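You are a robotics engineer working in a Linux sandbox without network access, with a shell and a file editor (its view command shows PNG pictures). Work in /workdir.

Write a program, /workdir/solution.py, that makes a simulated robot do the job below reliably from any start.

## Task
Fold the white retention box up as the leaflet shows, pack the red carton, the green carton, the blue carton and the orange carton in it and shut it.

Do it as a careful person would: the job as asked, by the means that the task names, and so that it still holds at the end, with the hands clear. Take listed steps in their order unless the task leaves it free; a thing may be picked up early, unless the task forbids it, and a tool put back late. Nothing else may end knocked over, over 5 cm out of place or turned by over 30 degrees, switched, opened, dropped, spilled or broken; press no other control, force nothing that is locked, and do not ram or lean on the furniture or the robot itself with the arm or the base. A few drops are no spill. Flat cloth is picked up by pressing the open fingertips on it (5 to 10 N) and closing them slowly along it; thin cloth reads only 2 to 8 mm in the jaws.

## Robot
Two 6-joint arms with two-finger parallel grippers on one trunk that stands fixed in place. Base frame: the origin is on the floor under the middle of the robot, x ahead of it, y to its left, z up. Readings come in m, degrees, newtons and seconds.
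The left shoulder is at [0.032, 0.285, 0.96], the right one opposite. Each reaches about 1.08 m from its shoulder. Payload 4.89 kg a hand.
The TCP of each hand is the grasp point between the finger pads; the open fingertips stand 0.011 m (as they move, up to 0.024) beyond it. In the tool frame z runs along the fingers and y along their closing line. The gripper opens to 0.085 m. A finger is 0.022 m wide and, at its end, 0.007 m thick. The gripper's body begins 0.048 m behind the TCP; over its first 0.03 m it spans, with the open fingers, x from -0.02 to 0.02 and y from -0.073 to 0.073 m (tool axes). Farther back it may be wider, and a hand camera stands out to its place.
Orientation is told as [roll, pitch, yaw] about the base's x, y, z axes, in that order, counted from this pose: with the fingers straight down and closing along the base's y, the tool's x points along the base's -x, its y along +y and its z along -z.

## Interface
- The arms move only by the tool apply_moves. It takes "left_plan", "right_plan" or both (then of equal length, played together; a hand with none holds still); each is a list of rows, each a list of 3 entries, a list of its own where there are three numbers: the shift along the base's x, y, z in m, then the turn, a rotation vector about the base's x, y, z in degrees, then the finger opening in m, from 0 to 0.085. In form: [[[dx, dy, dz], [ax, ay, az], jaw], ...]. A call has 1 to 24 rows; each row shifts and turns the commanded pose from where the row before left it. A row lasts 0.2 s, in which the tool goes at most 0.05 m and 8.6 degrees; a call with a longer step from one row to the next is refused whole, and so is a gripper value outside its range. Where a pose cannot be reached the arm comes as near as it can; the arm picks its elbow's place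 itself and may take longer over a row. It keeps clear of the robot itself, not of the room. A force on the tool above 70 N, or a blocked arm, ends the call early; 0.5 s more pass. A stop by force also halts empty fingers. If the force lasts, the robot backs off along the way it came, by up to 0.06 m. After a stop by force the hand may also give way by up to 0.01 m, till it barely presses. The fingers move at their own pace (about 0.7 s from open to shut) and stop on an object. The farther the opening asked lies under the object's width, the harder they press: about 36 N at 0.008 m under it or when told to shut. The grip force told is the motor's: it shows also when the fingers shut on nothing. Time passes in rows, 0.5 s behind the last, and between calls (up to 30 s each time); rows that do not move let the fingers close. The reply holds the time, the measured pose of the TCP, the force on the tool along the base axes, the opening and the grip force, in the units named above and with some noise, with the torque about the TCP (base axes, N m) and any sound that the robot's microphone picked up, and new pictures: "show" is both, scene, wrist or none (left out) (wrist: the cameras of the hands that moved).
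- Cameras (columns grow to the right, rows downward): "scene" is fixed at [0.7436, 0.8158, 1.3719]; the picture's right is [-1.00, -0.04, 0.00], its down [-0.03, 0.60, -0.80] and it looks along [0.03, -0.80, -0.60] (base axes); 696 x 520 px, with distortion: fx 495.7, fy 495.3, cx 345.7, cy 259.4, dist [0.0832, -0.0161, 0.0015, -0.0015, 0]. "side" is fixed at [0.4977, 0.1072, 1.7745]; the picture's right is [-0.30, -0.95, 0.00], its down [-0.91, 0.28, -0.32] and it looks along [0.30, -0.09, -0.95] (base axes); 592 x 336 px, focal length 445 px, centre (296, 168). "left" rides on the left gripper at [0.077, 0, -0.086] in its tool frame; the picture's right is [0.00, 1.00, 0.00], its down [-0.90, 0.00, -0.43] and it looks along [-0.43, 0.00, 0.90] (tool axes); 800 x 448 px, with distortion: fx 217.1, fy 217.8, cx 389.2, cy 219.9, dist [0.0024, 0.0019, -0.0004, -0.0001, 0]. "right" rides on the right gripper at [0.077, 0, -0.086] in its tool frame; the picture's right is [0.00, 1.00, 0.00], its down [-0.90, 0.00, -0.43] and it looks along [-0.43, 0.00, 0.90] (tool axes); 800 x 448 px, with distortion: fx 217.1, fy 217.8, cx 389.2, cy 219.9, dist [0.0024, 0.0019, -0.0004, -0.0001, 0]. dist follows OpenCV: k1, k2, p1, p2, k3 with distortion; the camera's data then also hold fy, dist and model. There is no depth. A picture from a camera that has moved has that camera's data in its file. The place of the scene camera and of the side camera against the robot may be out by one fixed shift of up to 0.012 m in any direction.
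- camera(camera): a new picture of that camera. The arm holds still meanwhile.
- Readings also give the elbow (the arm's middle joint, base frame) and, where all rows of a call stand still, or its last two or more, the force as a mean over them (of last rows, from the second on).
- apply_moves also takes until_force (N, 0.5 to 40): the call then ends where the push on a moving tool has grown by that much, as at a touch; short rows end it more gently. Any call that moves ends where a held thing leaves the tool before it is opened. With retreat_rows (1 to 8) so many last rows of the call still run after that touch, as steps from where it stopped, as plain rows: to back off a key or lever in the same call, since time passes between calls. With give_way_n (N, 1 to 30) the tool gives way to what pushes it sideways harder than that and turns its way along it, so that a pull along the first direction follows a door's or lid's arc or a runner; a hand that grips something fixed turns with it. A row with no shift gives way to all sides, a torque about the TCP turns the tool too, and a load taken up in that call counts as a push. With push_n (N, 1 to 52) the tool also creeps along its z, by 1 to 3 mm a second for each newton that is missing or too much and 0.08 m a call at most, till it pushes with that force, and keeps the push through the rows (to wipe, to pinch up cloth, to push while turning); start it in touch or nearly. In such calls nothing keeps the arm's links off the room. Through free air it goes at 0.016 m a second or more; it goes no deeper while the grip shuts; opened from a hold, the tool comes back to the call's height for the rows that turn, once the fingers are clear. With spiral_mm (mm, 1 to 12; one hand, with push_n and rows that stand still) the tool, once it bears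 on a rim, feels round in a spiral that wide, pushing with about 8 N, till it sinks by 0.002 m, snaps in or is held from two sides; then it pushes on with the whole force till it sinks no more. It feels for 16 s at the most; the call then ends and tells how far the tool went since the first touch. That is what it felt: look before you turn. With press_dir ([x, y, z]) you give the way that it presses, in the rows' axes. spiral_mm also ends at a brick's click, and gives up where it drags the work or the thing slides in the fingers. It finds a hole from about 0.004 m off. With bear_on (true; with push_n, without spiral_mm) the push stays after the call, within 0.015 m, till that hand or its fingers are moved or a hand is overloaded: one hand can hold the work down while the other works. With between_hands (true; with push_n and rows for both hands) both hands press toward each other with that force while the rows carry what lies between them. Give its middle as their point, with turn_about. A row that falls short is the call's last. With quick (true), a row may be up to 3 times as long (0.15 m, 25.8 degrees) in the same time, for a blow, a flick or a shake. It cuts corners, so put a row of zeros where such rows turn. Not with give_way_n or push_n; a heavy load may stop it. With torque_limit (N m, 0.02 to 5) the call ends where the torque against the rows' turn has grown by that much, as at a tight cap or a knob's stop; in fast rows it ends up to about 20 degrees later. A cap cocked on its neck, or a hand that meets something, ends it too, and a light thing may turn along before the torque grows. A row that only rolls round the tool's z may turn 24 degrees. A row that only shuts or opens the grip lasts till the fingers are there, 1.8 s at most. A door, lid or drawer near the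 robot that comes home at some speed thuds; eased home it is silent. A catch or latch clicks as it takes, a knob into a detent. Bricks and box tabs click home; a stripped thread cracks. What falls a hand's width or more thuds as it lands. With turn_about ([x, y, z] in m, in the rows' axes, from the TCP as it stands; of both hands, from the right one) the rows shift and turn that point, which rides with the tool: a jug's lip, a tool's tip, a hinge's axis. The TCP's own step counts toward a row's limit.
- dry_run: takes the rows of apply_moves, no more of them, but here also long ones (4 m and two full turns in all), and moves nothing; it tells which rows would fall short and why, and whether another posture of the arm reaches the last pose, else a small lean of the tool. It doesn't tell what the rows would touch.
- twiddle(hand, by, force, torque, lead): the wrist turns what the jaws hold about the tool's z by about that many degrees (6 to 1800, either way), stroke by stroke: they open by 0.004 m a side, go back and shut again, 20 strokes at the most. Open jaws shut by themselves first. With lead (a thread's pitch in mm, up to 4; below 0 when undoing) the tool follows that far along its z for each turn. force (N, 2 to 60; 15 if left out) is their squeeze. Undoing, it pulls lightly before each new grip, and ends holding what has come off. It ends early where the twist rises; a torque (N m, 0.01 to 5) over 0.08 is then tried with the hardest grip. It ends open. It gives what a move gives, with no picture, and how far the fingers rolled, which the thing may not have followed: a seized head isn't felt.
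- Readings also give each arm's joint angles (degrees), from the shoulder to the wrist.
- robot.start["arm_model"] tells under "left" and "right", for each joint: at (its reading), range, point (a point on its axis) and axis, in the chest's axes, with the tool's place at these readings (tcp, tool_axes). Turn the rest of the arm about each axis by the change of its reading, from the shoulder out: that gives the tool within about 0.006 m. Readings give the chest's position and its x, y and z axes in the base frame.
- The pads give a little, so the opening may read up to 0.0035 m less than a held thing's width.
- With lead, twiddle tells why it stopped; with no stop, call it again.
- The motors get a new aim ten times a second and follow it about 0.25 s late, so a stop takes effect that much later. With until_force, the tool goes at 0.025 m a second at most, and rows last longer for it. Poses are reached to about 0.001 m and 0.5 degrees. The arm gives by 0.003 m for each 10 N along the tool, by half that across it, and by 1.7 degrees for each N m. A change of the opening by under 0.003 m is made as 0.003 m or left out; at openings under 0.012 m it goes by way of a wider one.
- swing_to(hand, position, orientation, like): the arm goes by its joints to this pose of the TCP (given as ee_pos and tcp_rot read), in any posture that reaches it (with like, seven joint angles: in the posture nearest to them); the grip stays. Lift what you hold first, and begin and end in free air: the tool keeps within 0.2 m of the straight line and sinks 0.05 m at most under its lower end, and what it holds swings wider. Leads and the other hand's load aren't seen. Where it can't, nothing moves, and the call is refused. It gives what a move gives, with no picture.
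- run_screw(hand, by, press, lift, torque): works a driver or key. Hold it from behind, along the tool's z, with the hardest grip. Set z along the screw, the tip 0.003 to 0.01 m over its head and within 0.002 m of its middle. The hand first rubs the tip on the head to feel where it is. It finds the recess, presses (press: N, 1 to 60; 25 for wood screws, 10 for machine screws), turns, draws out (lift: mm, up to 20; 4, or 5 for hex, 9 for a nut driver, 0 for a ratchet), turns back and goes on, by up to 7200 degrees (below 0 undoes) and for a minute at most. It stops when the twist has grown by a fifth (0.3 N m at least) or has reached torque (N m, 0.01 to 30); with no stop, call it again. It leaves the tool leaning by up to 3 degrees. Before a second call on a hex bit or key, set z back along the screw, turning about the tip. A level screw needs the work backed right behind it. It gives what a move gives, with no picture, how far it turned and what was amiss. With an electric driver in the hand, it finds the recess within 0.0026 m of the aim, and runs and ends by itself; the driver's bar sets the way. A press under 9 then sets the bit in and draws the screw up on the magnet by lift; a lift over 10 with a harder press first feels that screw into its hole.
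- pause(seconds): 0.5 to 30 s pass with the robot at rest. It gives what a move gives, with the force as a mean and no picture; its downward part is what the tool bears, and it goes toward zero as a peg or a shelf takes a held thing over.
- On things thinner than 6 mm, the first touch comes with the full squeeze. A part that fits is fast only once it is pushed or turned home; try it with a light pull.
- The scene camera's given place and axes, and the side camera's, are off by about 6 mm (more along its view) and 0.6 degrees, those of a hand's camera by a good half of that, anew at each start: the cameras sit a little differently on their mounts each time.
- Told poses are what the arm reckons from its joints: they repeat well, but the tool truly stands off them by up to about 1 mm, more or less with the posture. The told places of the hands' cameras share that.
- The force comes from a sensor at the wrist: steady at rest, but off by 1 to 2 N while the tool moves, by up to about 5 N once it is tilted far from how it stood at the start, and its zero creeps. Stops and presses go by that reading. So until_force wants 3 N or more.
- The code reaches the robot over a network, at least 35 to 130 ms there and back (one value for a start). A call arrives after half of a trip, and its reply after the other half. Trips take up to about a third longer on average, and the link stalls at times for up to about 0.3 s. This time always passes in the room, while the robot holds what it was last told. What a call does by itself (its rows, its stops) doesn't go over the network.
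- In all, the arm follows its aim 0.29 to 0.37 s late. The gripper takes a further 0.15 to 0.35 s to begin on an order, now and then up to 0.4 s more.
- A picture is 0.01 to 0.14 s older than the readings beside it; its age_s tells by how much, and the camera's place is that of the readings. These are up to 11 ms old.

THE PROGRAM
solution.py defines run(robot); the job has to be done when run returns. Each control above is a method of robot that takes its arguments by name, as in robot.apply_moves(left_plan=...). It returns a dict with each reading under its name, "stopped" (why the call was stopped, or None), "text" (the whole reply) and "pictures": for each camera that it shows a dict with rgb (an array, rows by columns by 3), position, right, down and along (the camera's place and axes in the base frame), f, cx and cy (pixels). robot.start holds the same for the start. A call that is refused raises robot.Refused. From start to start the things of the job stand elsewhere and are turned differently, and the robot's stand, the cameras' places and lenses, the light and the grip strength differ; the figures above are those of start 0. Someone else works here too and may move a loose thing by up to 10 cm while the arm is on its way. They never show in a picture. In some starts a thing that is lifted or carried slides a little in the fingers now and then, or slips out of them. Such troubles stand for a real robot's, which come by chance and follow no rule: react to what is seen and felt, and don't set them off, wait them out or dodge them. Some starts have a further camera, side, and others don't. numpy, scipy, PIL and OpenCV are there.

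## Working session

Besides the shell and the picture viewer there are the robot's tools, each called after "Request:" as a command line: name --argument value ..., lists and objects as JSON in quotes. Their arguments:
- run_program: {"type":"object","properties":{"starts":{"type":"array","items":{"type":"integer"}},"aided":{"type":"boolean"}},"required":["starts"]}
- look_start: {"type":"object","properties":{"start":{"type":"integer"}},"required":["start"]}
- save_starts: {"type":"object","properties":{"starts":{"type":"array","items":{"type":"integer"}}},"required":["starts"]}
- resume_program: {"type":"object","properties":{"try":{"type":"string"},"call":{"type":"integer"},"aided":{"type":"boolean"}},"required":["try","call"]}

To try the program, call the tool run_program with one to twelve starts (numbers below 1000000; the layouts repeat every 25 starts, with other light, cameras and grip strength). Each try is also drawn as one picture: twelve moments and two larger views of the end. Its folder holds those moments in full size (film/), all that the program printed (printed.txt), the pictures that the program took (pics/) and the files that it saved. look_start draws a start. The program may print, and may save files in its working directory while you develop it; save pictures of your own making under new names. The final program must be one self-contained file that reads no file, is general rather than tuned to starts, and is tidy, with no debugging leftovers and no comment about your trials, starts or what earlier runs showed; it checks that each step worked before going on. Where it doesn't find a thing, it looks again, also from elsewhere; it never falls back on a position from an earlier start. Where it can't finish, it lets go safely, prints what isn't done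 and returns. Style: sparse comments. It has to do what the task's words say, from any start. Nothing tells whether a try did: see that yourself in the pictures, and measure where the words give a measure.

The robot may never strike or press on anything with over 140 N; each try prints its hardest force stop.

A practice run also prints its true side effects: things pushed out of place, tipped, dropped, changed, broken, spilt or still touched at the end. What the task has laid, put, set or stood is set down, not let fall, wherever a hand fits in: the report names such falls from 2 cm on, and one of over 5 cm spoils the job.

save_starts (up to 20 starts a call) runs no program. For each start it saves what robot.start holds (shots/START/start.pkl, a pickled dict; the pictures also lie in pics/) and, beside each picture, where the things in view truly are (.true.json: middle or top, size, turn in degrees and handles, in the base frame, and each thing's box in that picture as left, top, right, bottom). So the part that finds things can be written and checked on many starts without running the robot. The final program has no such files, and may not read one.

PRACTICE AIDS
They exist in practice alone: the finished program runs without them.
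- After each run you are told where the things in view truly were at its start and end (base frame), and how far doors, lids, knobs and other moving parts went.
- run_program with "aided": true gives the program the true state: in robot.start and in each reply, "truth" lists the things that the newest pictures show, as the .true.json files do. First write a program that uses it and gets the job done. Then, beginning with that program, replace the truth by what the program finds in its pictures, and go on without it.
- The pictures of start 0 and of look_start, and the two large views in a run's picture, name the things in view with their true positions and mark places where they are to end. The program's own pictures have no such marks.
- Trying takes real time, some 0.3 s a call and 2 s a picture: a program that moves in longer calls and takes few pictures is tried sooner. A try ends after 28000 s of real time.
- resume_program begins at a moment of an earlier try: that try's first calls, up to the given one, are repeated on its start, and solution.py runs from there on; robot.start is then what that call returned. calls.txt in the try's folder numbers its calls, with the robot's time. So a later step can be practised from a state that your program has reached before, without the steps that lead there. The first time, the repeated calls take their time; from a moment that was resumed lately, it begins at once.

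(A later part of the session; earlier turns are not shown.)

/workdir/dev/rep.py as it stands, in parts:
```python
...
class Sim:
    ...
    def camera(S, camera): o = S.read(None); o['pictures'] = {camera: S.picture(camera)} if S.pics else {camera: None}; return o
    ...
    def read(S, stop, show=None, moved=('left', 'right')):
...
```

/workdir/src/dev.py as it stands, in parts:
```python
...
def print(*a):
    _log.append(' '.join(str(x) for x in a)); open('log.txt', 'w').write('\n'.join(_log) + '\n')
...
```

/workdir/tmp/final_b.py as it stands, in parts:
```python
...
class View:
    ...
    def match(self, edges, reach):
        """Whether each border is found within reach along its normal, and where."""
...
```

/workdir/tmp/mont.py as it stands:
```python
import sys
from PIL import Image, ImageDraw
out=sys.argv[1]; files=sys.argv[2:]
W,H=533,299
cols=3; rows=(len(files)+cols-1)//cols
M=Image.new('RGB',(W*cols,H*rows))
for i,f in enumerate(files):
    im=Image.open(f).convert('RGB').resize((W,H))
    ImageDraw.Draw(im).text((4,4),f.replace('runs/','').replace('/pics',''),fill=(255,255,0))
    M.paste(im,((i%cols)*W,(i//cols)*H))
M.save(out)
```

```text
truly, at the start (base frame, m): white retention box middle [0.802, 0.025, 0.741], turned 174.0 degrees; red carton middle [0.804, 0.282, 0.75], turned 3.0 degrees; white retention box inside top [0.801, 0.023, 0.743], turned 174.0 degrees; green carton middle [0.726, 0.403, 0.75], turned 96.0 degrees; blue carton middle [0.762, -0.427, 0.75], turned -171.0 degrees; orange carton middle [0.66, -0.356, 0.75], turned 69.0 degrees; white retention box lid flap middle [0.772, -0.268, 0.741], turned to 0.0 degrees (shut 90.0, open 0.0); white retention box right front ear middle [0.694, 0.139, 0.741], turned to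 -0.0 degrees (shut 90.0, open 0.0); white retention box right lid wing middle [0.674, -0.168, 0.741], turned to 0.0 degrees (shut 90.0, open 0.0); white retention box lid middle [0.781, -0.175, 0.741], turned to 0.0 degrees (shut 90.0, open 0.0); white retention box right side middle [0.684, 0.037, 0.741], turned to -0.0 degrees (shut 90.0, open 0.0); white retention box inner wall middle [0.818, 0.187, 0.741], turned to -0.0 degrees (shut 90.0, open 0.0); white retention box wall top middle [0.815, 0.157, 0.741], turned to -0.0 degrees (shut 90.0, open 0.0); white retention box front wall middle [0.812, 0.128, 0.741], turned to -0.0 degrees (shut 90.0, open 0.0); white retention box left lid wing middle [0.888, -0.189, 0.741], turned to 0.0 degrees (shut 90.0, open 0.0); white retention box right back ear middle [0.674, -0.065, 0.741], turned to 0.0 degrees (shut 90.0, open 0.0)
truly, at the end (base frame, m): white retention box middle [0.68, 0.022, 0.741], turned -179.0 degrees; red carton middle [0.642, -0.007, 0.753], turned 0.0 degrees; white retention box inside top [0.68, 0.02, 0.743], turned -179.0 degrees; green carton middle [0.718, -0.007, 0.753], turned 0.0 degrees; blue carton middle [0.642, 0.046, 0.753], turned -180.0 degrees; orange carton middle [0.718, 0.047, 0.753], turned 1.0 degrees; white retention box wall top middle [0.679, 0.095, 0.794], turned to 94.5 degrees (shut 90.0, open 0.0); white retention box front wall middle [0.679, 0.098, 0.768], turned to 89.5 degrees (shut 90.0, open 0.0); white retention box left front ear middle [0.741, 0.096, 0.767], turned to 89.6 degrees (shut 90.0, open 0.0); white retention box lid flap middle [0.679, 0.087, 0.773], turned to 87.4 degrees (shut 90.0, open 0.0); white retention box inner wall middle [0.679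, 0.091, 0.768], turned to 84.7 degrees (shut 90.0, open 0.0); white retention box right front ear middle [0.618, 0.094, 0.767], turned to 89.6 degrees (shut 90.0, open 0.0); white retention box back wall middle [0.681, -0.056, 0.768], turned to 87.6 degrees (shut 90.0, open 0.0); white retention box left back ear middle [0.742, -0.051, 0.767], turned to 89.5 degrees (shut 90.0, open 0.0); white retention box right back ear middle [0.619, -0.052, 0.767], turned to 89.5 degrees (shut 90.0, open 0.0); white retention box lid middle [0.68, 0.014, 0.795], turned to 92.2 degrees (shut 90.0, open 0.0)
truly, parts that move: white retention box lid flap turns from 90 (shut) to 0 (open) degrees: 0 at the start, -8.6 to 111.1 on the way, 87.4 at the end; white retention box right front ear turns from 90 (shut) to 0 (open) degrees: -0 at the start, -72 to 143.7 on the way, 89.6 at the end; white retention box right lid wing turns from 90 (shut) to 0 (open) degrees: 0 at the start, 0 to 163.3 on the way, 93.5 at the end; white retention box lid turns from 90 (shut) to 0 (open) degrees: 0 at the start, -2.1 to 92.2 on the way, 92.2 at the end; white retention box right side turns from 90 (shut) to 0 (open) degrees: -0 at the start, -1.2 to 159 on the way, 91.2 at the end; white retention box inner wall turns from 90 (shut) to 0 (open) degrees: -0 at the start, -0 to 109.4 on the way, 84.7 at the end; white retention box wall top turns from 90 (shut) to 0 (open) degrees: -0 at the start, -0 to 99 on the way, 94.5 at the end; white retention box front wall turns from 90 (shut) to 0 (open) degrees: -0 at the start, -0.1 to 90.5 on the way, 89.5 at the end

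start 333: the program ran to its end; ended at 1162 s after 557 calls; force stops 0; side effects: none; picture: runs/078_start333/film.png
truly, at the start (base frame, m): white retention box middle [0.825, -0.09, 0.741], turned 38.0 degrees; red carton middle [0.819, 0.244, 0.75], turned 157.0 degrees; white retention box inside top [0.824, -0.088, 0.743], turned 38.0 degrees; green carton middle [0.952, 0.235, 0.75], turned -61.0 degrees; blue carton middle [0.695, -0.262, 0.75], turned -41.0 degrees; orange carton middle [0.928, -0.357, 0.75], turned 129.0 degrees; white retention box lid flap middle [0.644, 0.143, 0.741], turned to 0.0 degrees (shut 90.0, open 0.0); white retention box lid middle [0.701, 0.069, 0.741], turned to -0.0 degrees (shut 90.0, open 0.0); white retention box right lid wing middle [0.784, 0.138, 0.741], turned to 0.0 degrees (shut 90.0, open 0.0); white retention box left front ear middle [0.795, -0.243, 0.741], turned to -0.0 degrees (shut 90.0, open 0.0); white retention box left lid wing middle [0.615, 0.006, 0.741], turned to 0.0 degrees (shut 90.0, open 0.0); white retention box left side middle [0.732, -0.162, 0.741], turned to 0.0 degrees (shut 90.0, open 0.0); white retention box back wall middle [0.761, -0.008, 0.741], turned to -0.0 degrees (shut 90.0, open 0.0); white retention box right back ear middle [0.855, 0.064, 0.741], turned to 0.0 degrees (shut 90.0, open 0.0); white retention box left back ear middle [0.669, -0.081, 0.741], turned to 0.0 degrees (shut 90.0, open 0.0); white retention box front wall middle [0.888, -0.171, 0.741], turned to -0.0 degrees (shut 90.0, open 0.0)
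truly, at the end (base frame, m): white retention box middle [0.73, -0.025, 0.741], turned -1.0 degrees; red carton middle [0.691, 0.004, 0.753], turned 180.0 degrees; white retention box inside top [0.73, -0.024, 0.743], turned -1.0 degrees; green carton middle [0.768, 0.001, 0.753], turned -1.0 degrees; blue carton middle [0.691, -0.05, 0.753], turned -1.0 degrees; orange carton middle [0.769, -0.063, 0.753], turned 179.0 degrees; white retention box wall top middle [0.729, -0.099, 0.794], turned to 94.5 degrees (shut 90.0, open 0.0); white retention box front wall middle [0.729, -0.102, 0.768], turned to 89.5 degrees (shut 90.0, open 0.0); white retention box lid flap middle [0.729, -0.09, 0.774], turned to 87.9 degrees (shut 90.0, open 0.0); white retention box inner wall middle [0.729, -0.095, 0.768], turned to 84.7 degrees (shut 90.0, open 0.0); white retention box left front ear middle [0.667, -0.098, 0.767], turned to 89.6 degrees (shut 90.0, open 0.0); white retention box right front ear middle [0.791, -0.1, 0.768], turned to 89.6 degrees (shut 90.0, open 0.0); white retention box back wall middle [0.731, 0.052, 0.768], turned to 87.6 degrees (shut 90.0, open 0.0); white retention box left back ear middle [0.669, 0.049, 0.767], turned to 89.5 degrees (shut 90.0, open 0.0); white retention box lid middle [0.73, -0.018, 0.795], turned to 91.8 degrees (shut 90.0, open 0.0); white retention box right back ear middle [0.793, 0.047, 0.768], turned to 89.5 degrees (shut 90.0, open 0.0)
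truly, parts that move: white retention box lid flap turns from 90 (shut) to 0 (open) degrees: 0 at the start, 0 to 110.6 on the way, 87.9 at the end; white retention box lid turns from 90 (shut) to 0 (open) degrees: -0 at the start, -1.6 to 91.8 on the way, 91.8 at the end; white retention box right lid wing turns from 90 (shut) to 0 (open) degrees: 0 at the start, 0 to 164.4 on the way, 94.4 at the end; white retention box left front ear turns from 90 (shut) to 0 (open) degrees: -0 at the start, -68.8 to 144.4 on the way, 89.6 at the end; white retention box left lid wing turns from 90 (shut) to 0 (open) degrees: 0 at the start, 0 to 163.9 on the way, 94.2 at the end; white retention box left side turns from 90 (shut) to 0 (open) degrees: 0 at the start, -1.7 to 158 on the way, 91.2 at the end; white retention box back wall turns from 90 (shut) to 0 (open) degrees: -0 at the start, -1.1 to 90.5 on the way, 87.6 at the end; white retention box right back ear turns from 90 (shut) to 0 (open) degrees: 0 at the start, -69.4 to 151.8 on the way, 89.5 at the end

start 334: the program ran to its end; ended at 983 s after 484 calls; force stops 0; side effects: none; picture: runs/078_start334/film.png
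truly, at the start (base frame, m): white retention box middle [0.752, 0.078, 0.741], turned 173.0 degrees; red carton middle [0.88, 0.389, 0.75], turned -5.0 degrees; white retention box inside top [0.752, 0.076, 0.743], turned 173.0 degrees; green carton middle [0.903, 0.316, 0.75], turned 140.0 degrees; blue carton middle [0.72, -0.308, 0.75], turned 102.0 degrees; orange carton middle [0.732, -0.452, 0.75], turned 162.0 degrees; white retention box right lid wing middle [0.622, -0.113, 0.741], turned to 0.0 degrees (shut 90.0, open 0.0); white retention box lid flap middle [0.718, -0.215, 0.741], turned to 0.0 degrees (shut 90.0, open 0.0); white retention box lid middle [0.729, -0.122, 0.741], turned to 0.0 degrees (shut 90.0, open 0.0); white retention box right front ear middle [0.646, 0.193, 0.741], turned to -0.0 degrees (shut 90.0, open 0.0); white retention box right back ear middle [0.623, -0.01, 0.741], turned to 0.0 degrees (shut 90.0, open 0.0); white retention box right side middle [0.634, 0.092, 0.741], turned to 0.0 degrees (shut 90.0, open 0.0); white retention box back wall middle [0.74, -0.025, 0.741], turned to -0.0 degrees (shut 90.0, open 0.0); white retention box left lid wing middle [0.835, -0.137, 0.741], turned to 0.0 degrees (shut 90.0, open 0.0); white retention box wall top middle [0.767, 0.21, 0.741], turned to -0.0 degrees (shut 90.0, open 0.0); white retention box front wall middle [0.764, 0.181, 0.741], turned to -0.0 degrees (shut 90.0, open 0.0)
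truly, at the end (base frame, m): white retention box middle [0.68, 0.008, 0.741], turned -178.0 degrees; red carton middle [0.643, -0.022, 0.753], turned 1.0 degrees; white retention box inside top [0.681, 0.006, 0.743], turned -178.0 degrees; green carton middle [0.72, -0.019, 0.753], turned -178.0 degrees; blue carton middle [0.641, 0.033, 0.753], turned -178.0 degrees; orange carton middle [0.717, 0.035, 0.753], turned -178.0 degrees; white retention box wall top middle [0.678, 0.081, 0.794], turned to 94.5 degrees (shut 90.0, open 0.0); white retention box left front ear middle [0.74, 0.083, 0.767], turned to 89.6 degrees (shut 90.0, open 0.0); white retention box front wall middle [0.678, 0.084, 0.768], turned to 89.5 degrees (shut 90.0, open 0.0); white retention box lid flap middle [0.678, 0.073, 0.773], turned to 87.5 degrees (shut 90.0, open 0.0); white retention box inner wall middle [0.678, 0.077, 0.768], turned to 84.7 degrees (shut 90.0, open 0.0); white retention box back wall middle [0.683, -0.07, 0.768], turned to 87.6 degrees (shut 90.0, open 0.0); white retention box left back ear middle [0.744, -0.064, 0.767], turned to 89.5 degrees (shut 90.0, open 0.0); white retention box right front ear middle [0.617, 0.079, 0.767], turned to 89.6 degrees (shut 90.0, open 0.0); white retention box right back ear middle [0.621, -0.068, 0.767], turned to 89.5 degrees (shut 90.0, open 0.0); white retention box lid middle [0.681, 0.0, 0.795], turned to 92.2 degrees (shut 90.0, open 0.0)
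truly, parts that move: white retention box right lid wing turns from 90 (shut) to 0 (open) degrees: 0 at the start, 0 to 163.5 on the way, 91.7 at the end; white retention box lid flap turns from 90 (shut) to 0 (open) degrees: 0 at the start, 0 to 108.4 on the way, 87.5 at the end; white retention box lid turns from 90 (shut) to 0 (open) degrees: 0 at the start, -1.5 to 92.2 on the way, 92.2 at the end; white retention box right front ear turns from 90 (shut) to 0 (open) degrees: -0 at the start, -70.3 to 144.8 on the way, 89.6 at the end; white retention box right back ear turns from 90 (shut) to 0 (open) degrees: 0 at the start, -70.2 to 154.3 on the way, 89.5 at the end; white retention box right side turns from 90 (shut) to 0 (open) degrees: 0 at the start, -0.1 to 158.4 on the way, 91.2 at the end; white retention box back wall turns from 90 (shut) to 0 (open) degrees: -0 at the start, -1.3 to 90.5 on the way, 87.6 at the end; white retention box left lid wing turns from 90 (shut) to 0 (open) degrees: 0 at the start, 0 to 164.4 on the way, 92.9 at the end

start 335: the program ran to its end; ended at 944 s after 454 calls; force stops 0; side effects: none; picture: runs/078_start335/film.png
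truly, at the start (base frame, m): white retention box middle [0.787, -0.1, 0.741], turned 146.0 degrees; red carton middle [0.708, 0.243, 0.75], turned 148.0 degrees; white retention box inside top [0.786, -0.101, 0.743], turned 146.0 degrees; green carton middle [0.854, 0.179, 0.75], turned 33.0 degrees; blue carton middle [0.921, -0.28, 0.75], turned 101.0 degrees; orange carton middle [0.824, -0.391, 0.75], turned -72.0 degrees; white retention box right lid wing middle [0.584, -0.209, 0.741], turned to 0.0 degrees (shut 90.0, open 0.0); white retention box lid flap middle [0.622, -0.344, 0.741], turned to 0.0 degrees (shut 90.0, open 0.0); white retention box lid middle [0.674, -0.267, 0.741], turned to 0.0 degrees (shut 90.0, open 0.0); white retention box right back ear middle [0.632, -0.119, 0.741], turned to 0.0 degrees (shut 90.0, open 0.0); white retention box right front ear middle [0.747, 0.051, 0.741], turned to -0.0 degrees (shut 90.0, open 0.0); white retention box back wall middle [0.729, -0.185, 0.741], turned to -0.0 degrees (shut 90.0, open 0.0); white retention box left lid wing middle [0.761, -0.329, 0.741], turned to 0.0 degrees (shut 90.0, open 0.0); white retention box right side middle [0.69, -0.034, 0.741], turned to 0.0 degrees (shut 90.0, open 0.0); white retention box left back ear middle [0.827, -0.251, 0.741], turned to 0.0 degrees (shut 90.0, open 0.0); white retention box inner wall middle [0.879, 0.034, 0.741], turned to -0.0 degrees (shut 90.0, open 0.0)
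truly, at the end (base frame, m): white retention box middle [0.68, 0.021, 0.741], turned -180.0 degrees; red carton middle [0.641, -0.006, 0.753], turned -180.0 degrees; white retention box inside top [0.68, 0.02, 0.743], turned -180.0 degrees; green carton middle [0.717, -0.006, 0.753], turned 1.0 degrees; blue carton middle [0.64, 0.048, 0.753], turned -180.0 degrees; orange carton middle [0.718, 0.049, 0.753], turned 1.0 degrees; white retention box wall top middle [0.679, 0.095, 0.794], turned to 94.5 degrees (shut 90.0, open 0.0); white retention box front wall middle [0.679, 0.098, 0.768], turned to 89.5 degrees (shut 90.0, open 0.0); white retention box left front ear middle [0.741, 0.095, 0.768], turned to 89.6 degrees (shut 90.0, open 0.0); white retention box lid flap middle [0.679, 0.087, 0.773], turned to 87.7 degrees (shut 90.0, open 0.0); white retention box inner wall middle [0.679, 0.091, 0.768], turned to 84.7 degrees (shut 90.0, open 0.0); white retention box right front ear middle [0.617, 0.094, 0.767], turned to 89.6 degrees (shut 90.0, open 0.0); white retention box back wall middle [0.68, -0.056, 0.768], turned to 87.6 degrees (shut 90.0, open 0.0); white retention box left back ear middle [0.742, -0.052, 0.768], turned to 89.5 degrees (shut 90.0, open 0.0); white retention box right back ear middle [0.618, -0.053, 0.767], turned to 89.5 degrees (shut 90.0, open 0.0); white retention box lid middle [0.68, 0.014, 0.795], turned to 92.0 degrees (shut 90.0, open 0.0)
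truly, parts that move: white retention box right lid wing turns from 90 (shut) to 0 (open) degrees: 0 at the start, 0 to 162.7 on the way, 93.3 at the end; white retention box lid flap turns from 90 (shut) to 0 (open) degrees: 0 at the start, 0 to 109.5 on the way, 87.7 at the end; white retention box lid turns from 90 (shut) to 0 (open) degrees: 0 at the start, -1.4 to 92 on the way, 92 at the end; white retention box right back ear turns from 90 (shut) to 0 (open) degrees: 0 at the start, -68.8 to 152.2 on the way, 89.5 at the end; white retention box right front ear turns from 90 (shut) to 0 (open) degrees: -0 at the start, -68.8 to 145.8 on the way, 89.6 at the end; white retention box back wall turns from 90 (shut) to 0 (open) degrees: -0 at the start, -1.2 to 90.5 on the way, 87.6 at the end; white retention box left lid wing turns from 90 (shut) to 0 (open) degrees: 0 at the start, 0 to 164.4 on the way, 94.1 at the end; white retention box right side turns from 90 (shut) to 0 (open) degrees: 0 at the start, 0 to 158.1 on the way, 91.2 at the end
```

```bash
cd /workdir; cat > tmp/seq.py <<'EOF'
import glob, re, sys
for d in sorted(glob.glob('runs/078_start*')):
    names=sorted(glob.glob(d+'/pics/*.png'))
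    idx=[(int(re.match(r'(\d+)_',n.split('/')[-1]).group(1)),n.split('_')[-1][0]) for n in names]
    print(d[-3:], repr(open(d+'/printed.txt').read()), ' '.join(f'{i}{c}' for i,c in idx if i>19))
EOF
python3 tmp/seq.py
```

```text
324 '' 23r 24l 28r 29l 32r 33l 39r 51r 56r 57l 68r 69l 74l 86r 87l 92l 108r 109l 120r 121l 126l 141r 142l 146l 173r 174l 178r 204r 205l 214r 215l 220l 228l 264r 265l 269r 279r 280l 284r 315r 316l 321r 330r 342r 343l 347r 357r 358l 362l 372l 377l 391r 392l 397l 411r 412l 416r 432r 433l 437r 448r 452r 467r 468l 491l 494r 495l 504r 505l
325 '' 23l 24r 29l 42l 47l 48r 61l 62r 67r 79l 80r 83l 84r 95l 96r 101r 117l 118r 123r 133l 134r 139r 165l 166r 171l 196l 197r 207l 208r 213r 220r 257l 258r 262l 272l 273r 277l 309l 310r 314l 324l 336l 337r 346l 347r 351l 361l 362r 366l 382l 383r 387l 403l 404r 408r 423l 424r 428r 443l 444r 467r 470l 471r 479l 480r
326 '' 25r 38r 43r 44l 55r 56l 61l 73r 74l 77r 78l 89r 90l 95l 111r 112l 117l 132r 133l 137l 165r 166l 170r 196r 197l 207r 208l 212l 220l 255r 256l 260r 270r 271l 275r 306r 307l 311r 321r 332r 333l 338r 347r 348l 352l 367r 368l 372l 383l 387l 402r 403l 407r 423r 424l 428r 443r 444l 467l 471r 472l 480r 481l
327 '' 23r 24l 28r 29l 32r 33l 39l 52l 57l 70l 75r 76l 87r 88l 93l 105r 106l 108r 109l 120r 121l 126l 141r 142l 146l 161r 162l 167l 195r 196l 200r 226r 227l 231l 239l 274r 275l 279r 289r 290l 294r 324r 325l 330r 339r 351r 352l 361r 362l 367r 376r 377l 381l 396r 397l 401l 416r 417l 421r 437r 438l 442r 457r 458l 462l 476r 477l 500l 504r 505l 513r 514l
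328 '' 24r 37r 42r 55r 60l 73l 78r 79l 90r 91l 94r 95l 106r 107l 112l 123r 124l 126r 127l 137r 138l 143l 158r 159l 163l 178r 179l 184l 209r 210l 215r 242r 243l 253r 254l 258l 266l 300r 301l 306r 315r 316l 321r 351r 352l 356r 366r 377r 378l 383r 392r 393l 397l 412r 413l 417l 432r 433l 437r 453r 454l 458r 473r 474l 497l 500r 501l 510r 511l
329 '' 20l 25r 38r 43r 44l 55r 56l 61l 73r 74l 77r 78l 89r 90l 95l 111r 112l 117l 127r 128l 132l 160r 161l 165r 192r 193l 203r 204l 208l 216l 251r 252l 256r 266r 267l 271r 303r 304l 308r 318r 330r 331l 335r 344r 345l 350l 360l 364l 379r 380l 384l 399r 400l 404r 420r 421l 425r 434r 438r 454r 455l 478l 481r 482l 491r 492l
330 '' 20l 23r 24l 29r 30l 43r 44l 49l 61r 62l 67l 84r 85l 91l 120r 121l 125r 153r 154l 164r 165l 170l 178l 214r 215l 219r 229r 230l 234r 265r 266l 270r 280r 292r 293l 297r 307r 308l 312l 323l 327l 342r 343l 347l 361r 362l 367r 383r 384l 388r 404r 405l 428l 431r 432l 440r 441l
331 '' 23r 24l 29l 42l 47r 60r 65r 66l 77r 78l 81r 82l 93r 94l 99l 110r 111l 116l 131r 132l 137l 147r 148l 152l 178r 179l 184r 210r 211l 221r 222l 226l 234l 269r 270l 274r 284r 285l 290r 320r 321l 325r 335r 346r 347l 352r 361r 362l 366l 381r 382l 386l 401r 402l 406r 422r 423l 427r 443r 444l 467l 470r 471l 479r 480l
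332 '' 23r 24l 28r 29l 34r 46r 51r 52l 63r 64l 67r 68l 79r 80l 85l 97r 98l 100r 101l 112r 113l 118l 134r 135l 140l 155r 156l 160l 187r 188l 192r 218r 219l 223l 231l 267r 268l 272r 282r 283l 287r 318r 319l 323r 332r 344r 345l 355r 356l 360r 369r 370l 375l 389r 390l 395l 409r 410l 414r 430r 431l 435r 451r 452l 475l 478r 479l 487r 488l
333 '' 20r 25r 38r 43l 56l 61l 62r 75l 76r 78l 79r 90l 91r 96r 108l 109r 111l 112r 123l 124r 129r 144l 145r 149r 164l 165r 170r 195l 196r 201l 226l 227r 237l 238r 242r 250r 286l 287r 291l 301l 302r 306l 337l 338r 343l 352l 364l 365r 374l 375r 380l 389l 390r 394l 410l 411r 415l 426l 430l 445l 446r 451r 465l 466r 470r 484l 485r 489r 496r 504r 511r 518r 530l 531r 535r 542r 549r 557r 564r 575l 576r 599r 602l 603r 611l 612r
334 '' 23r 24l 28r 29l 32r 33l 38l 51l 56r 69r 74r 75l 86r 87l 90r 91l 102r 103l 108l 119r 120l 122r 123l 134r 135l 140l 155r 156l 161l 170r 171l 176l 185r 186l 191l 216r 217l 222r 247r 248l 257r 258l 263l 270l 305r 306l 310r 320r 321l 325r 356r 357l 361r 370r 382r 383l 387r 397r 398l 402l 417r 418l 422l 436r 437l 442r 457r 458l 462r 478r 479l 499r 500l 523l 526r 527l 535r 536l
335 '' 25r 38r 43l 54l 60l 73l 78l 91l 95r 96l 108r 109l 114l 125r 126l 128r 129l 140r 141l 146l 160r 161l 166l 175r 176l 181l 207r 208l 212r 237r 238l 243l 250l 285r 286l 291r 300r 301l 306r 336r 337l 341r 351r 362r 363l 373r 374l 378r 388r 389l 393l 408r 409l 413l 427r 428l 433r 448r 449l 454r 469r 470l 493l 496r 497l 506r 507l
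```

View /workdir/runs/078_start333/film.png

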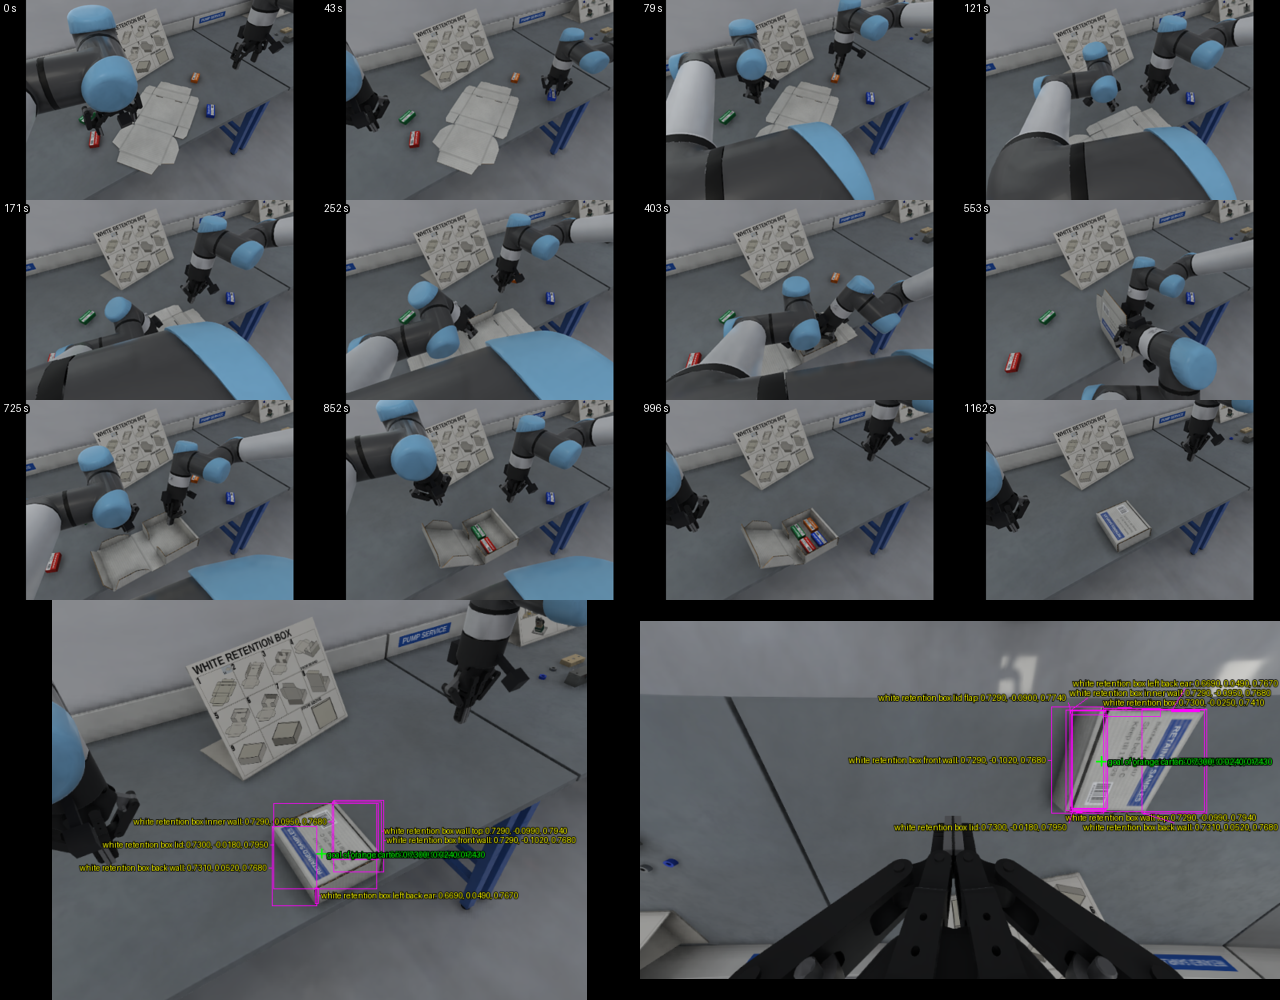

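```bash
cd /workdir; A=runs/078_start333/pics
python3 tmp/mont.py tmp/m333.png $A/465_left.png $A/466_right.png $A/470_right.png $A/484_left.png $A/485_right.png $A/489_right.png $A/496_right.png $A/518_right.png $A/531_right.png $A/535_right.png $A/564_right.png $A/576_right.png
B=runs/078_start327/pics; C=runs/078_start334/pics
python3 tmp/mont.py tmp/m327.png $B/437_right.png $B/442_right.png $B/457_right.png $B/458_left.png $B/462_left.png $B/477_left.png $C/462_right.png $C/478_right.png $C/479_left.png $C/499_right.png $C/500_left.png $C/523_left.png
awk 'NR>=405 && NR<=540' runs/078_start333/calls.txt | awk '{printf "%s:%s:%s ", $1,$2,substr($4,1,1)}'; echo; awk 'NR>=410 && NR<=460' runs/078_start334/calls.txt | awk '{printf "%s:%s:%s ", $1,$2,substr($4,1,1)}'
```

```text
405:871.1:a 406:873.4:a 407:875.2:a 408:876.7:a 409:877.7:a 410:880.6:a 411:881.7:a 412:884.1:a 413:884.2:c 414:884.4:c 415:886.1:a 416:888.5:a 417:891.3:a 418:891.5:c 419:893.1:a 420:897.3:a 421:898.7:a 422:899.9:a 423:904.0:a 424:905.9:a 425:907.5:a 426:909.1:a 427:910.1:a 428:912.8:a 429:913.8:a 430:916.2:a 431:916.3:c 432:916.4:c 433:918.1:a 434:920.3:a 435:922.1:a 436:922.3:c 437:924.6:a 438:927.8:a 439:929.0:a 440:930.2:a 441:931.7:a 442:935.3:a 443:935.4:c 444:939.0:a 445:942.2:a 446:943.4:a 447:944.7:a 448:946.1:a 449:949.8:a 450:949.9:c 451:951.5:a 452:956.0:a 453:957.3:a 454:958.5:a 455:960.0:a 456:965.4:a 457:965.5:c 458:967.2:a 459:970.8:a 460:972.1:a 461:973.4:a 462:974.8:a 463:980.2:a 464:980.4:c 465:982.0:a 466:986.1:a 467:987.3:a 468:988.7:a 469:990.4:a 470:992.0:a 471:993.0:a 472:996.4:a 473:997.4:a 474:999.8:a 475:1000.0:c 476:1000.1:c 477:1001.7:a 478:1004.0:a 479:1007.8:a 480:1007.9:c 481:1011.5:a 482:1015.7:a 483:1016.9:a 484:1018.2:a 485:1019.6:a 486:1023.2:a 487:1023.4:c 488:1025.1:a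 489:1029.3:a 490:1030.5:a 491:1031.8:a 492:1033.4:a 493:1038.8:a 494:1038.9:c 495:1040.5:a 496:1044.2:a 497:1045.4:a 498:1046.7:a 499:1048.1:a 500:1053.5:a 501:1053.6:c 502:1057.3:a 503:1060.6:a 504:1061.8:a 505:1063.1:a 506:1064.5:a 507:1068.1:a 508:1068.2:c 509:1069.9:a 510:1074.0:a 511:1075.3:a 512:1076.7:a 513:1078.3:a 514:1079.9:a 515:1080.9:a 516:1084.4:a 517:1085.4:a 518:1087.8:a 519:1088.0:c 520:1088.1:c 521:1092.9:a 522:1094.1:a 523:1095.8:a 524:1097.4:a 525:1100.1:a 526:1103.2:a 527:1105.4:a 528:1106.8:a 529:1108.2:a 530:1109.8:a 531:1111.9:a 532:1115.7:a 533:1117.3:a 534:1119.7:a 535:1121.1:a 536:1122.7:a 537:1123.9:a 538:1128.3:a 539:1130.9:p 540:1134.1:a 
410:838.3:a 411:838.4:c 412:839.9:a 413:844.1:a 414:846.2:a 415:847.3:a 416:852.8:a 417:855.0:a 418:856.3:a 419:858.5:a 420:860.3:a 421:861.6:a 422:862.5:a 423:865.5:a 424:866.4:a 425:868.7:a 426:868.8:c 427:868.9:c 428:873.9:a 429:875.0:a 430:876.5:a 431:878.0:a 432:881.5:a 433:884.4:a 434:886.5:a 435:887.8:a 436:889.2:a 437:890.7:a 438:892.6:a 439:896.3:a 440:897.8:a 441:900.0:a 442:901.7:a 443:903.2:a 444:904.5:a 445:907.8:a 446:907.9:c 447:908.0:c 448:919.2:a 449:920.5:a 450:922.0:a 451:923.9:a 452:926.4:a 453:929.4:a 454:931.5:a 455:932.8:a 456:934.1:a 457:935.7:a 458:937.6:a 459:941.3:a 460:942.9:a 
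```

View /workdir/tmp/m333.png

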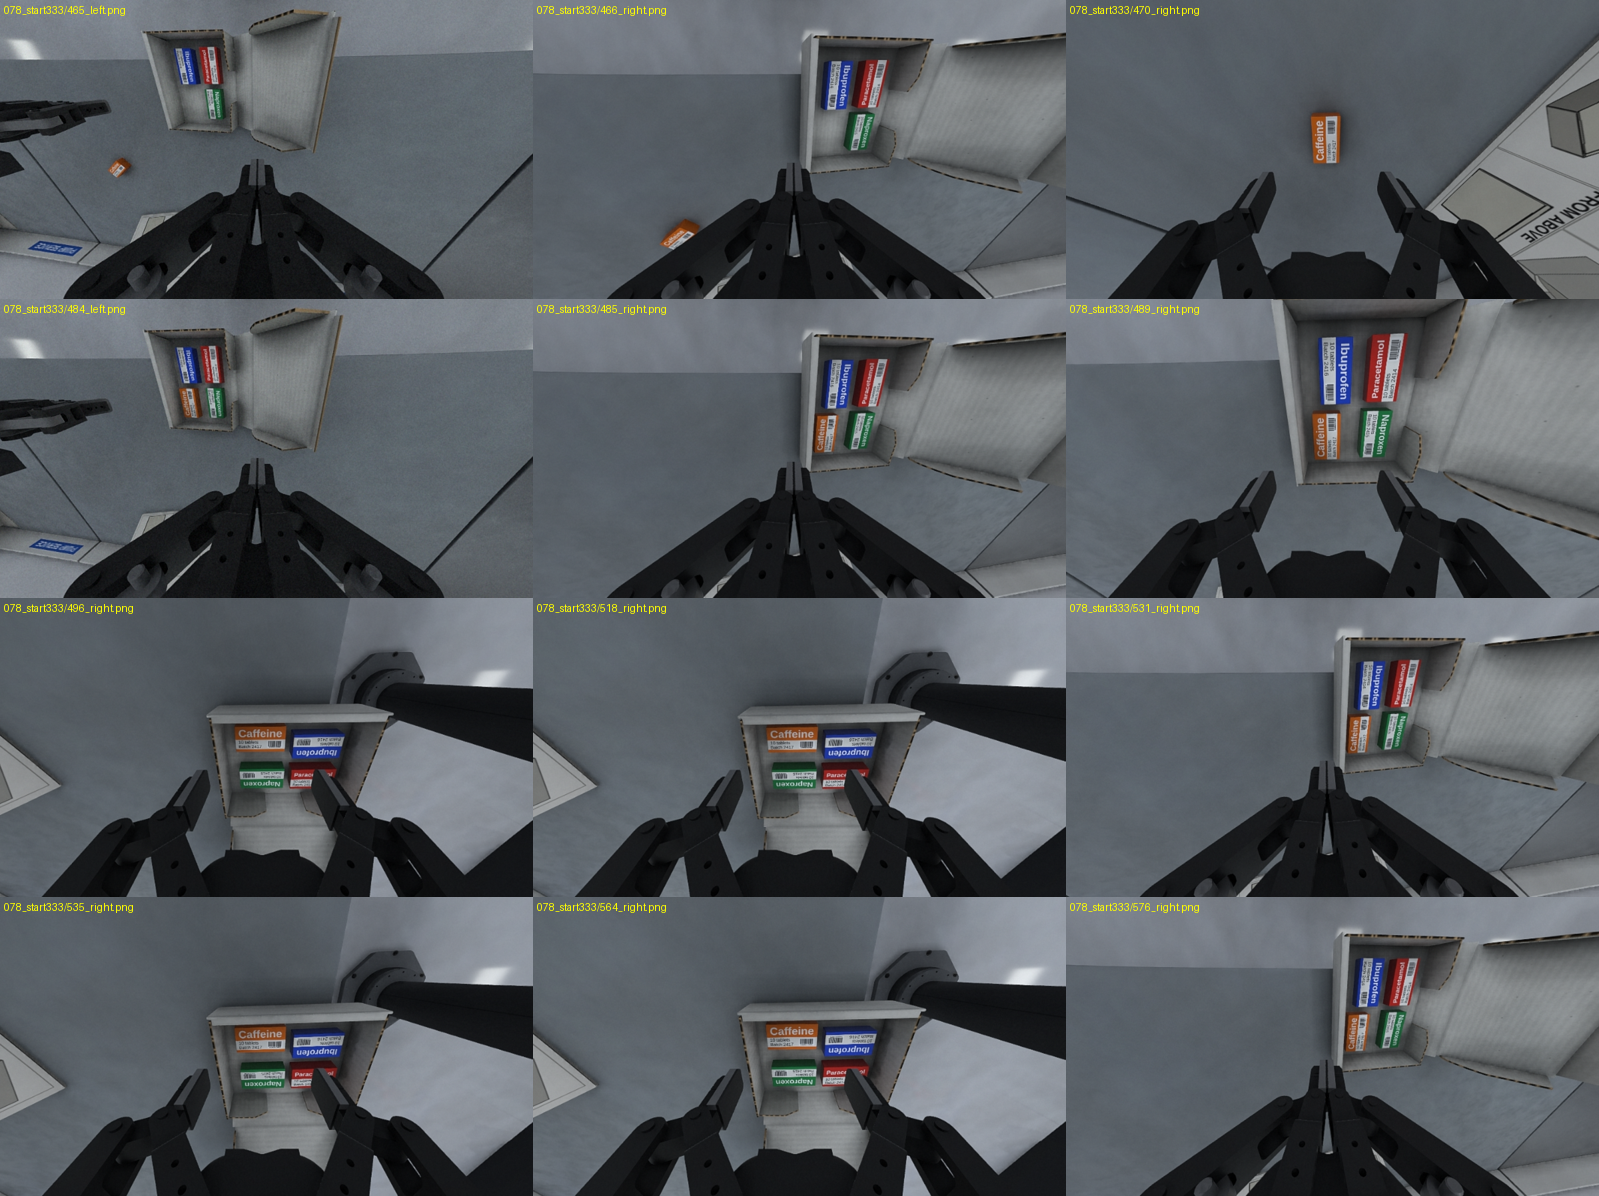

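View /workdir/tmp/m327.png

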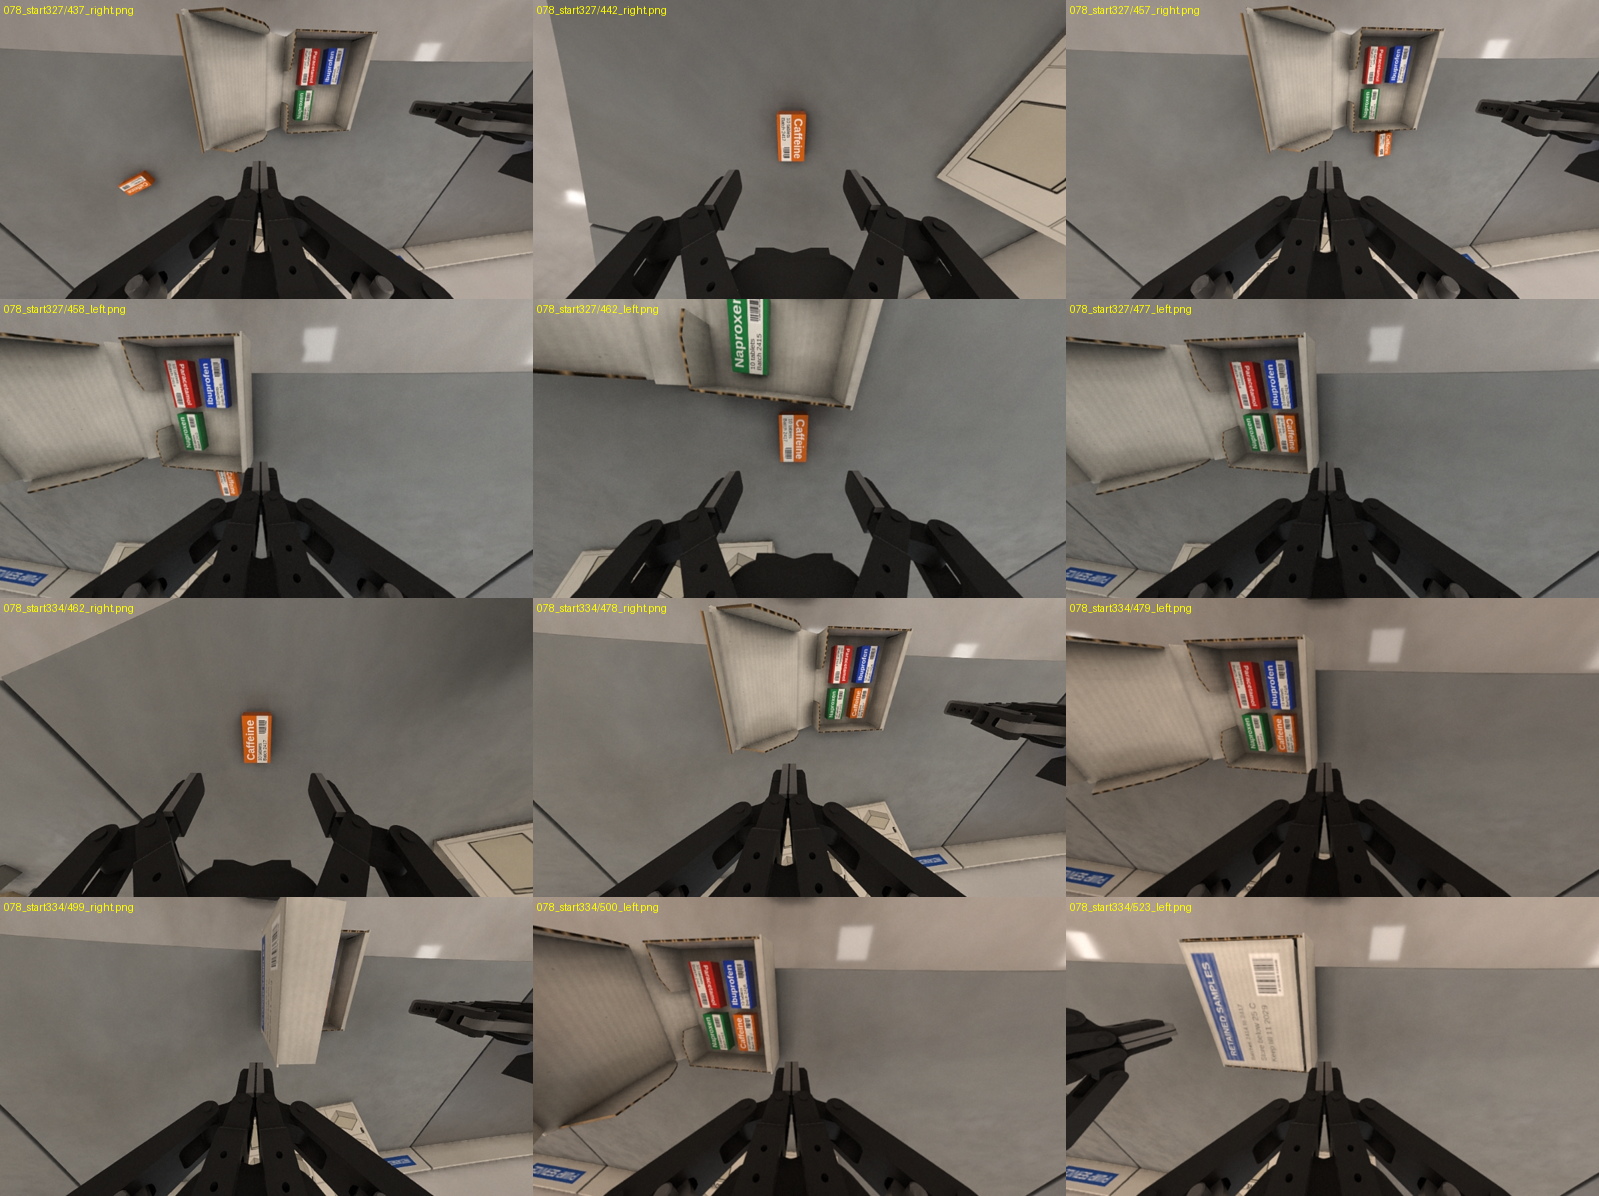

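```bash
cd /workdir; cat > solution.py <<'EOF'
def run(robot):
    s = robot.start
    print(s.get('stopped')); print(s.get('text', '')[:1500])
    for cam in ('scene', 'left', 'right', 'side'):
        try:
            r = robot.camera(camera=cam)
        except robot.Refused as e:
            print(cam, e); continue
        if cam in ('scene', 'left'):
            for t in r.get('truth', []):
                print(cam, {k: v for k, v in t.items() if k != 'box'})
EOF
```

```text
(no output)
```

Request:
resume_program --try "078_start334" --call 440 --aided true

```text
start 334: the program ran to its end; ended at 898 s after 4 calls; force stops 0; side effects: ret box lid is still touched; ret box flap is still touched; picture: runs/079_start334/film.png
truly, at the start (base frame, m): white retention box middle [0.752, 0.078, 0.741], turned 173.0 degrees; red carton middle [0.88, 0.389, 0.75], turned -5.0 degrees; white retention box inside top [0.752, 0.076, 0.743], turned 173.0 degrees; green carton middle [0.903, 0.316, 0.75], turned 140.0 degrees; blue carton middle [0.72, -0.308, 0.75], turned 102.0 degrees; orange carton middle [0.732, -0.452, 0.75], turned 162.0 degrees; white retention box right lid wing middle [0.622, -0.113, 0.741], turned to 0.0 degrees (shut 90.0, open 0.0); white retention box lid flap middle [0.718, -0.215, 0.741], turned to 0.0 degrees (shut 90.0, open 0.0); white retention box lid middle [0.729, -0.122, 0.741], turned to 0.0 degrees (shut 90.0, open 0.0); white retention box right front ear middle [0.646, 0.193, 0.741], turned to -0.0 degrees (shut 90.0, open 0.0); white retention box right back ear middle [0.623, -0.01, 0.741], turned to 0.0 degrees (shut 90.0, open 0.0); white retention box right side middle [0.634, 0.092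, 0.741], turned to 0.0 degrees (shut 90.0, open 0.0); white retention box back wall middle [0.74, -0.025, 0.741], turned to -0.0 degrees (shut 90.0, open 0.0); white retention box left lid wing middle [0.835, -0.137, 0.741], turned to 0.0 degrees (shut 90.0, open 0.0); white retention box wall top middle [0.767, 0.21, 0.741], turned to -0.0 degrees (shut 90.0, open 0.0); white retention box front wall middle [0.764, 0.181, 0.741], turned to -0.0 degrees (shut 90.0, open 0.0)
truly, at the end (base frame, m): white retention box lid flap middle [0.633, 0.075, 0.817], turned to 89.5 degrees (shut 90.0, open 0.0); white retention box lid middle [0.635, 0.0, 0.816], turned to 75.5 degrees (shut 90.0, open 0.0); white retention box wall top middle [0.633, 0.085, 0.794], turned to 94.5 degrees (shut 90.0, open 0.0); white retention box front wall middle [0.633, 0.088, 0.768], turned to 89.5 degrees (shut 90.0, open 0.0); white retention box inner wall middle [0.633, 0.081, 0.768], turned to 84.7 degrees (shut 90.0, open 0.0); white retention box back wall middle [0.637, -0.067, 0.768], turned to 86.7 degrees (shut 90.0, open 0.0); white retention box right lid wing middle [0.549, 0.007, 0.798], turned to 94.1 degrees (shut 90.0, open 0.0); white retention box left lid wing middle [0.72, 0.011, 0.798], turned to 94.6 degrees (shut 90.0, open 0.0); white retention box right side middle [0.544, 0.009, 0.768], turned to 91.2 degrees (shut 90.0, open 0.0); white retention box left side middle [0.726, 0.013, 0.768], turned to 91.3 degrees (shut 90.0, open 0.0)
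truly, parts that move: white retention box right lid wing turns from 90 (shut) to 0 (open) degrees: 0 at the start, 0 to 163.5 on the way, 94.1 at the end; white retention box lid flap turns from 90 (shut) to 0 (open) degrees: 0 at the start, 0 to 108.4 on the way, 89.5 at the end; white retention box lid turns from 90 (shut) to 0 (open) degrees: 0 at the start, -1.5 to 75.5 on the way, 75.5 at the end; white retention box right front ear turns from 90 (shut) to 0 (open) degrees: -0 at the start, -70.3 to 144.8 on the way, 89.6 at the end; white retention box right back ear turns from 90 (shut) to 0 (open) degrees: 0 at the start, -70.2 to 154.3 on the way, 90 at the end; white retention box right side turns from 90 (shut) to 0 (open) degrees: 0 at the start, -0.1 to 158.4 on the way, 91.2 at the end; white retention box back wall turns from 90 (shut) to 0 (open) degrees: -0 at the start, -1.3 to 90.5 on the way, 86.7 at the end; white retention box left lid wing turns from 90 (shut) to 0 (open) degrees: 0 at the start, 0 to 164.4 on the way, 94.6 at the end
764]}
left {'name': 'blue carton', 'centre': [0.595, 0.036, 0.753], 'size': [0.066, 0.036, 0.021], 'yaw': -179.0, 'tilt': 0, 'foot_top_z': [0.743, 0.764]}
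left {'name': 'orange carton', 'centre': [0.672, 0.039, 0.753], 'size': [0.066, 0.036, 0.021], 'yaw': -178.0, 'tilt': 0, 'foot_top_z': [0.743, 0.764]}
left {'name': 'white retention box lid flap', 'centre': [0.633, 0.075, 0.817], 'handles': [[0.633, 0.079, 0.803]], 'moves': 'turns', 'axis': [-1.0, -0.02, 0.0], 'pivot': [0.633, 0.068, 0.838], 'now': 89.5, 'shut_open': [90.0, 0.0]}
left {'name': 'white retention box lid', 'centre': [0.635, 0.0, 0.816], 'moves': 'turns', 'axis': [-1.0, -0.02, 0.0], 'pivot': [0.637, -0.068, 0.794], 'now': 75.4, 'shut_open': [90.0, 0.0]}
left {'name': 'white retention box wall top', 'centre': [0.633, 0.085, 0.794], 'moves': 'turns', 'axis': [1.0, 0.02, 0.0], 'pivot': [0.633, 0.088, 0.794], 'now': 94.5, 'shut_open': [90.0, 0.0]}
left {'name': 'white retention box front wall', 'centre': [0.633, 0.088, 0.768], 'moves': 'turns', 'axis': [1.0, 0.02, 0.0], 'pivot': [0.633, 0.088, 0.741], 'now': 89.5, 'shut_open': [90.0, 0.0]}
left {'name': 'white retention box inner wall', 'centre': [0.633, 0.081, 0.768], 'handles': [[0.633, 0.08, 0.75]], 'moves': 'turns', 'axis': [1.0, 0.02, 0.0], 'pivot': [0.633, 0.081, 0.794], 'now': 84.7, 'shut_open': [90.0, 0.0]}
left {'name': 'white retention box right front ear', 'centre': [0.571, 0.083, 0.767], 'handles': [[0.594, 0.084, 0.763]], 'moves': 'turns', 'axis': [-0.02, 0.0, -1.0], 'pivot': [0.542, 0.082, 0.769], 'now': 89.6, 'shut_open': [90.0, 0.0]}
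left {'name': 'white retention box left front ear', 'centre': [0.694, 0.086, 0.767], 'handles': [[0.672, 0.086, 0.756]], 'moves': 'turns', 'axis': [-0.02, 0.0, 1.0], 'pivot': [0.724, 0.087, 0.769], 'now': 89.6, 'shut_open': [90.0, 0.0]}
left {'name': 'white retention box back wall', 'centre': [0.637, -0.067, 0.768], 'moves': 'turns', 'axis': [-1.0, -0.02, 0.0], 'pivot': [0.637, -0.065, 0.741], 'now': 86.7, 'shut_open': [90.0, 0.0]}
left {'name': 'white retention box right lid wing', 'centre': [0.549, 0.007, 0.798], 'handles': [[0.55, 0.024, 0.786]], 'moves': 'turns', 'axis': [0.02, -0.95, -0.31], 'pivot': [0.548, -0.002, 0.816], 'now': 94.1, 'shut_open': [90.0, 0.0]}
left {'name': 'white retention box left lid wing', 'centre': [0.72, 0.011, 0.798], 'handles': [[0.718, 0.028, 0.786]], 'moves': 'turns', 'axis': [-0.02, 0.95, 0.31], 'pivot': [0.722, 0.002, 0.816], 'now': 94.6, 'shut_open': [90.0, 0.0]}
```

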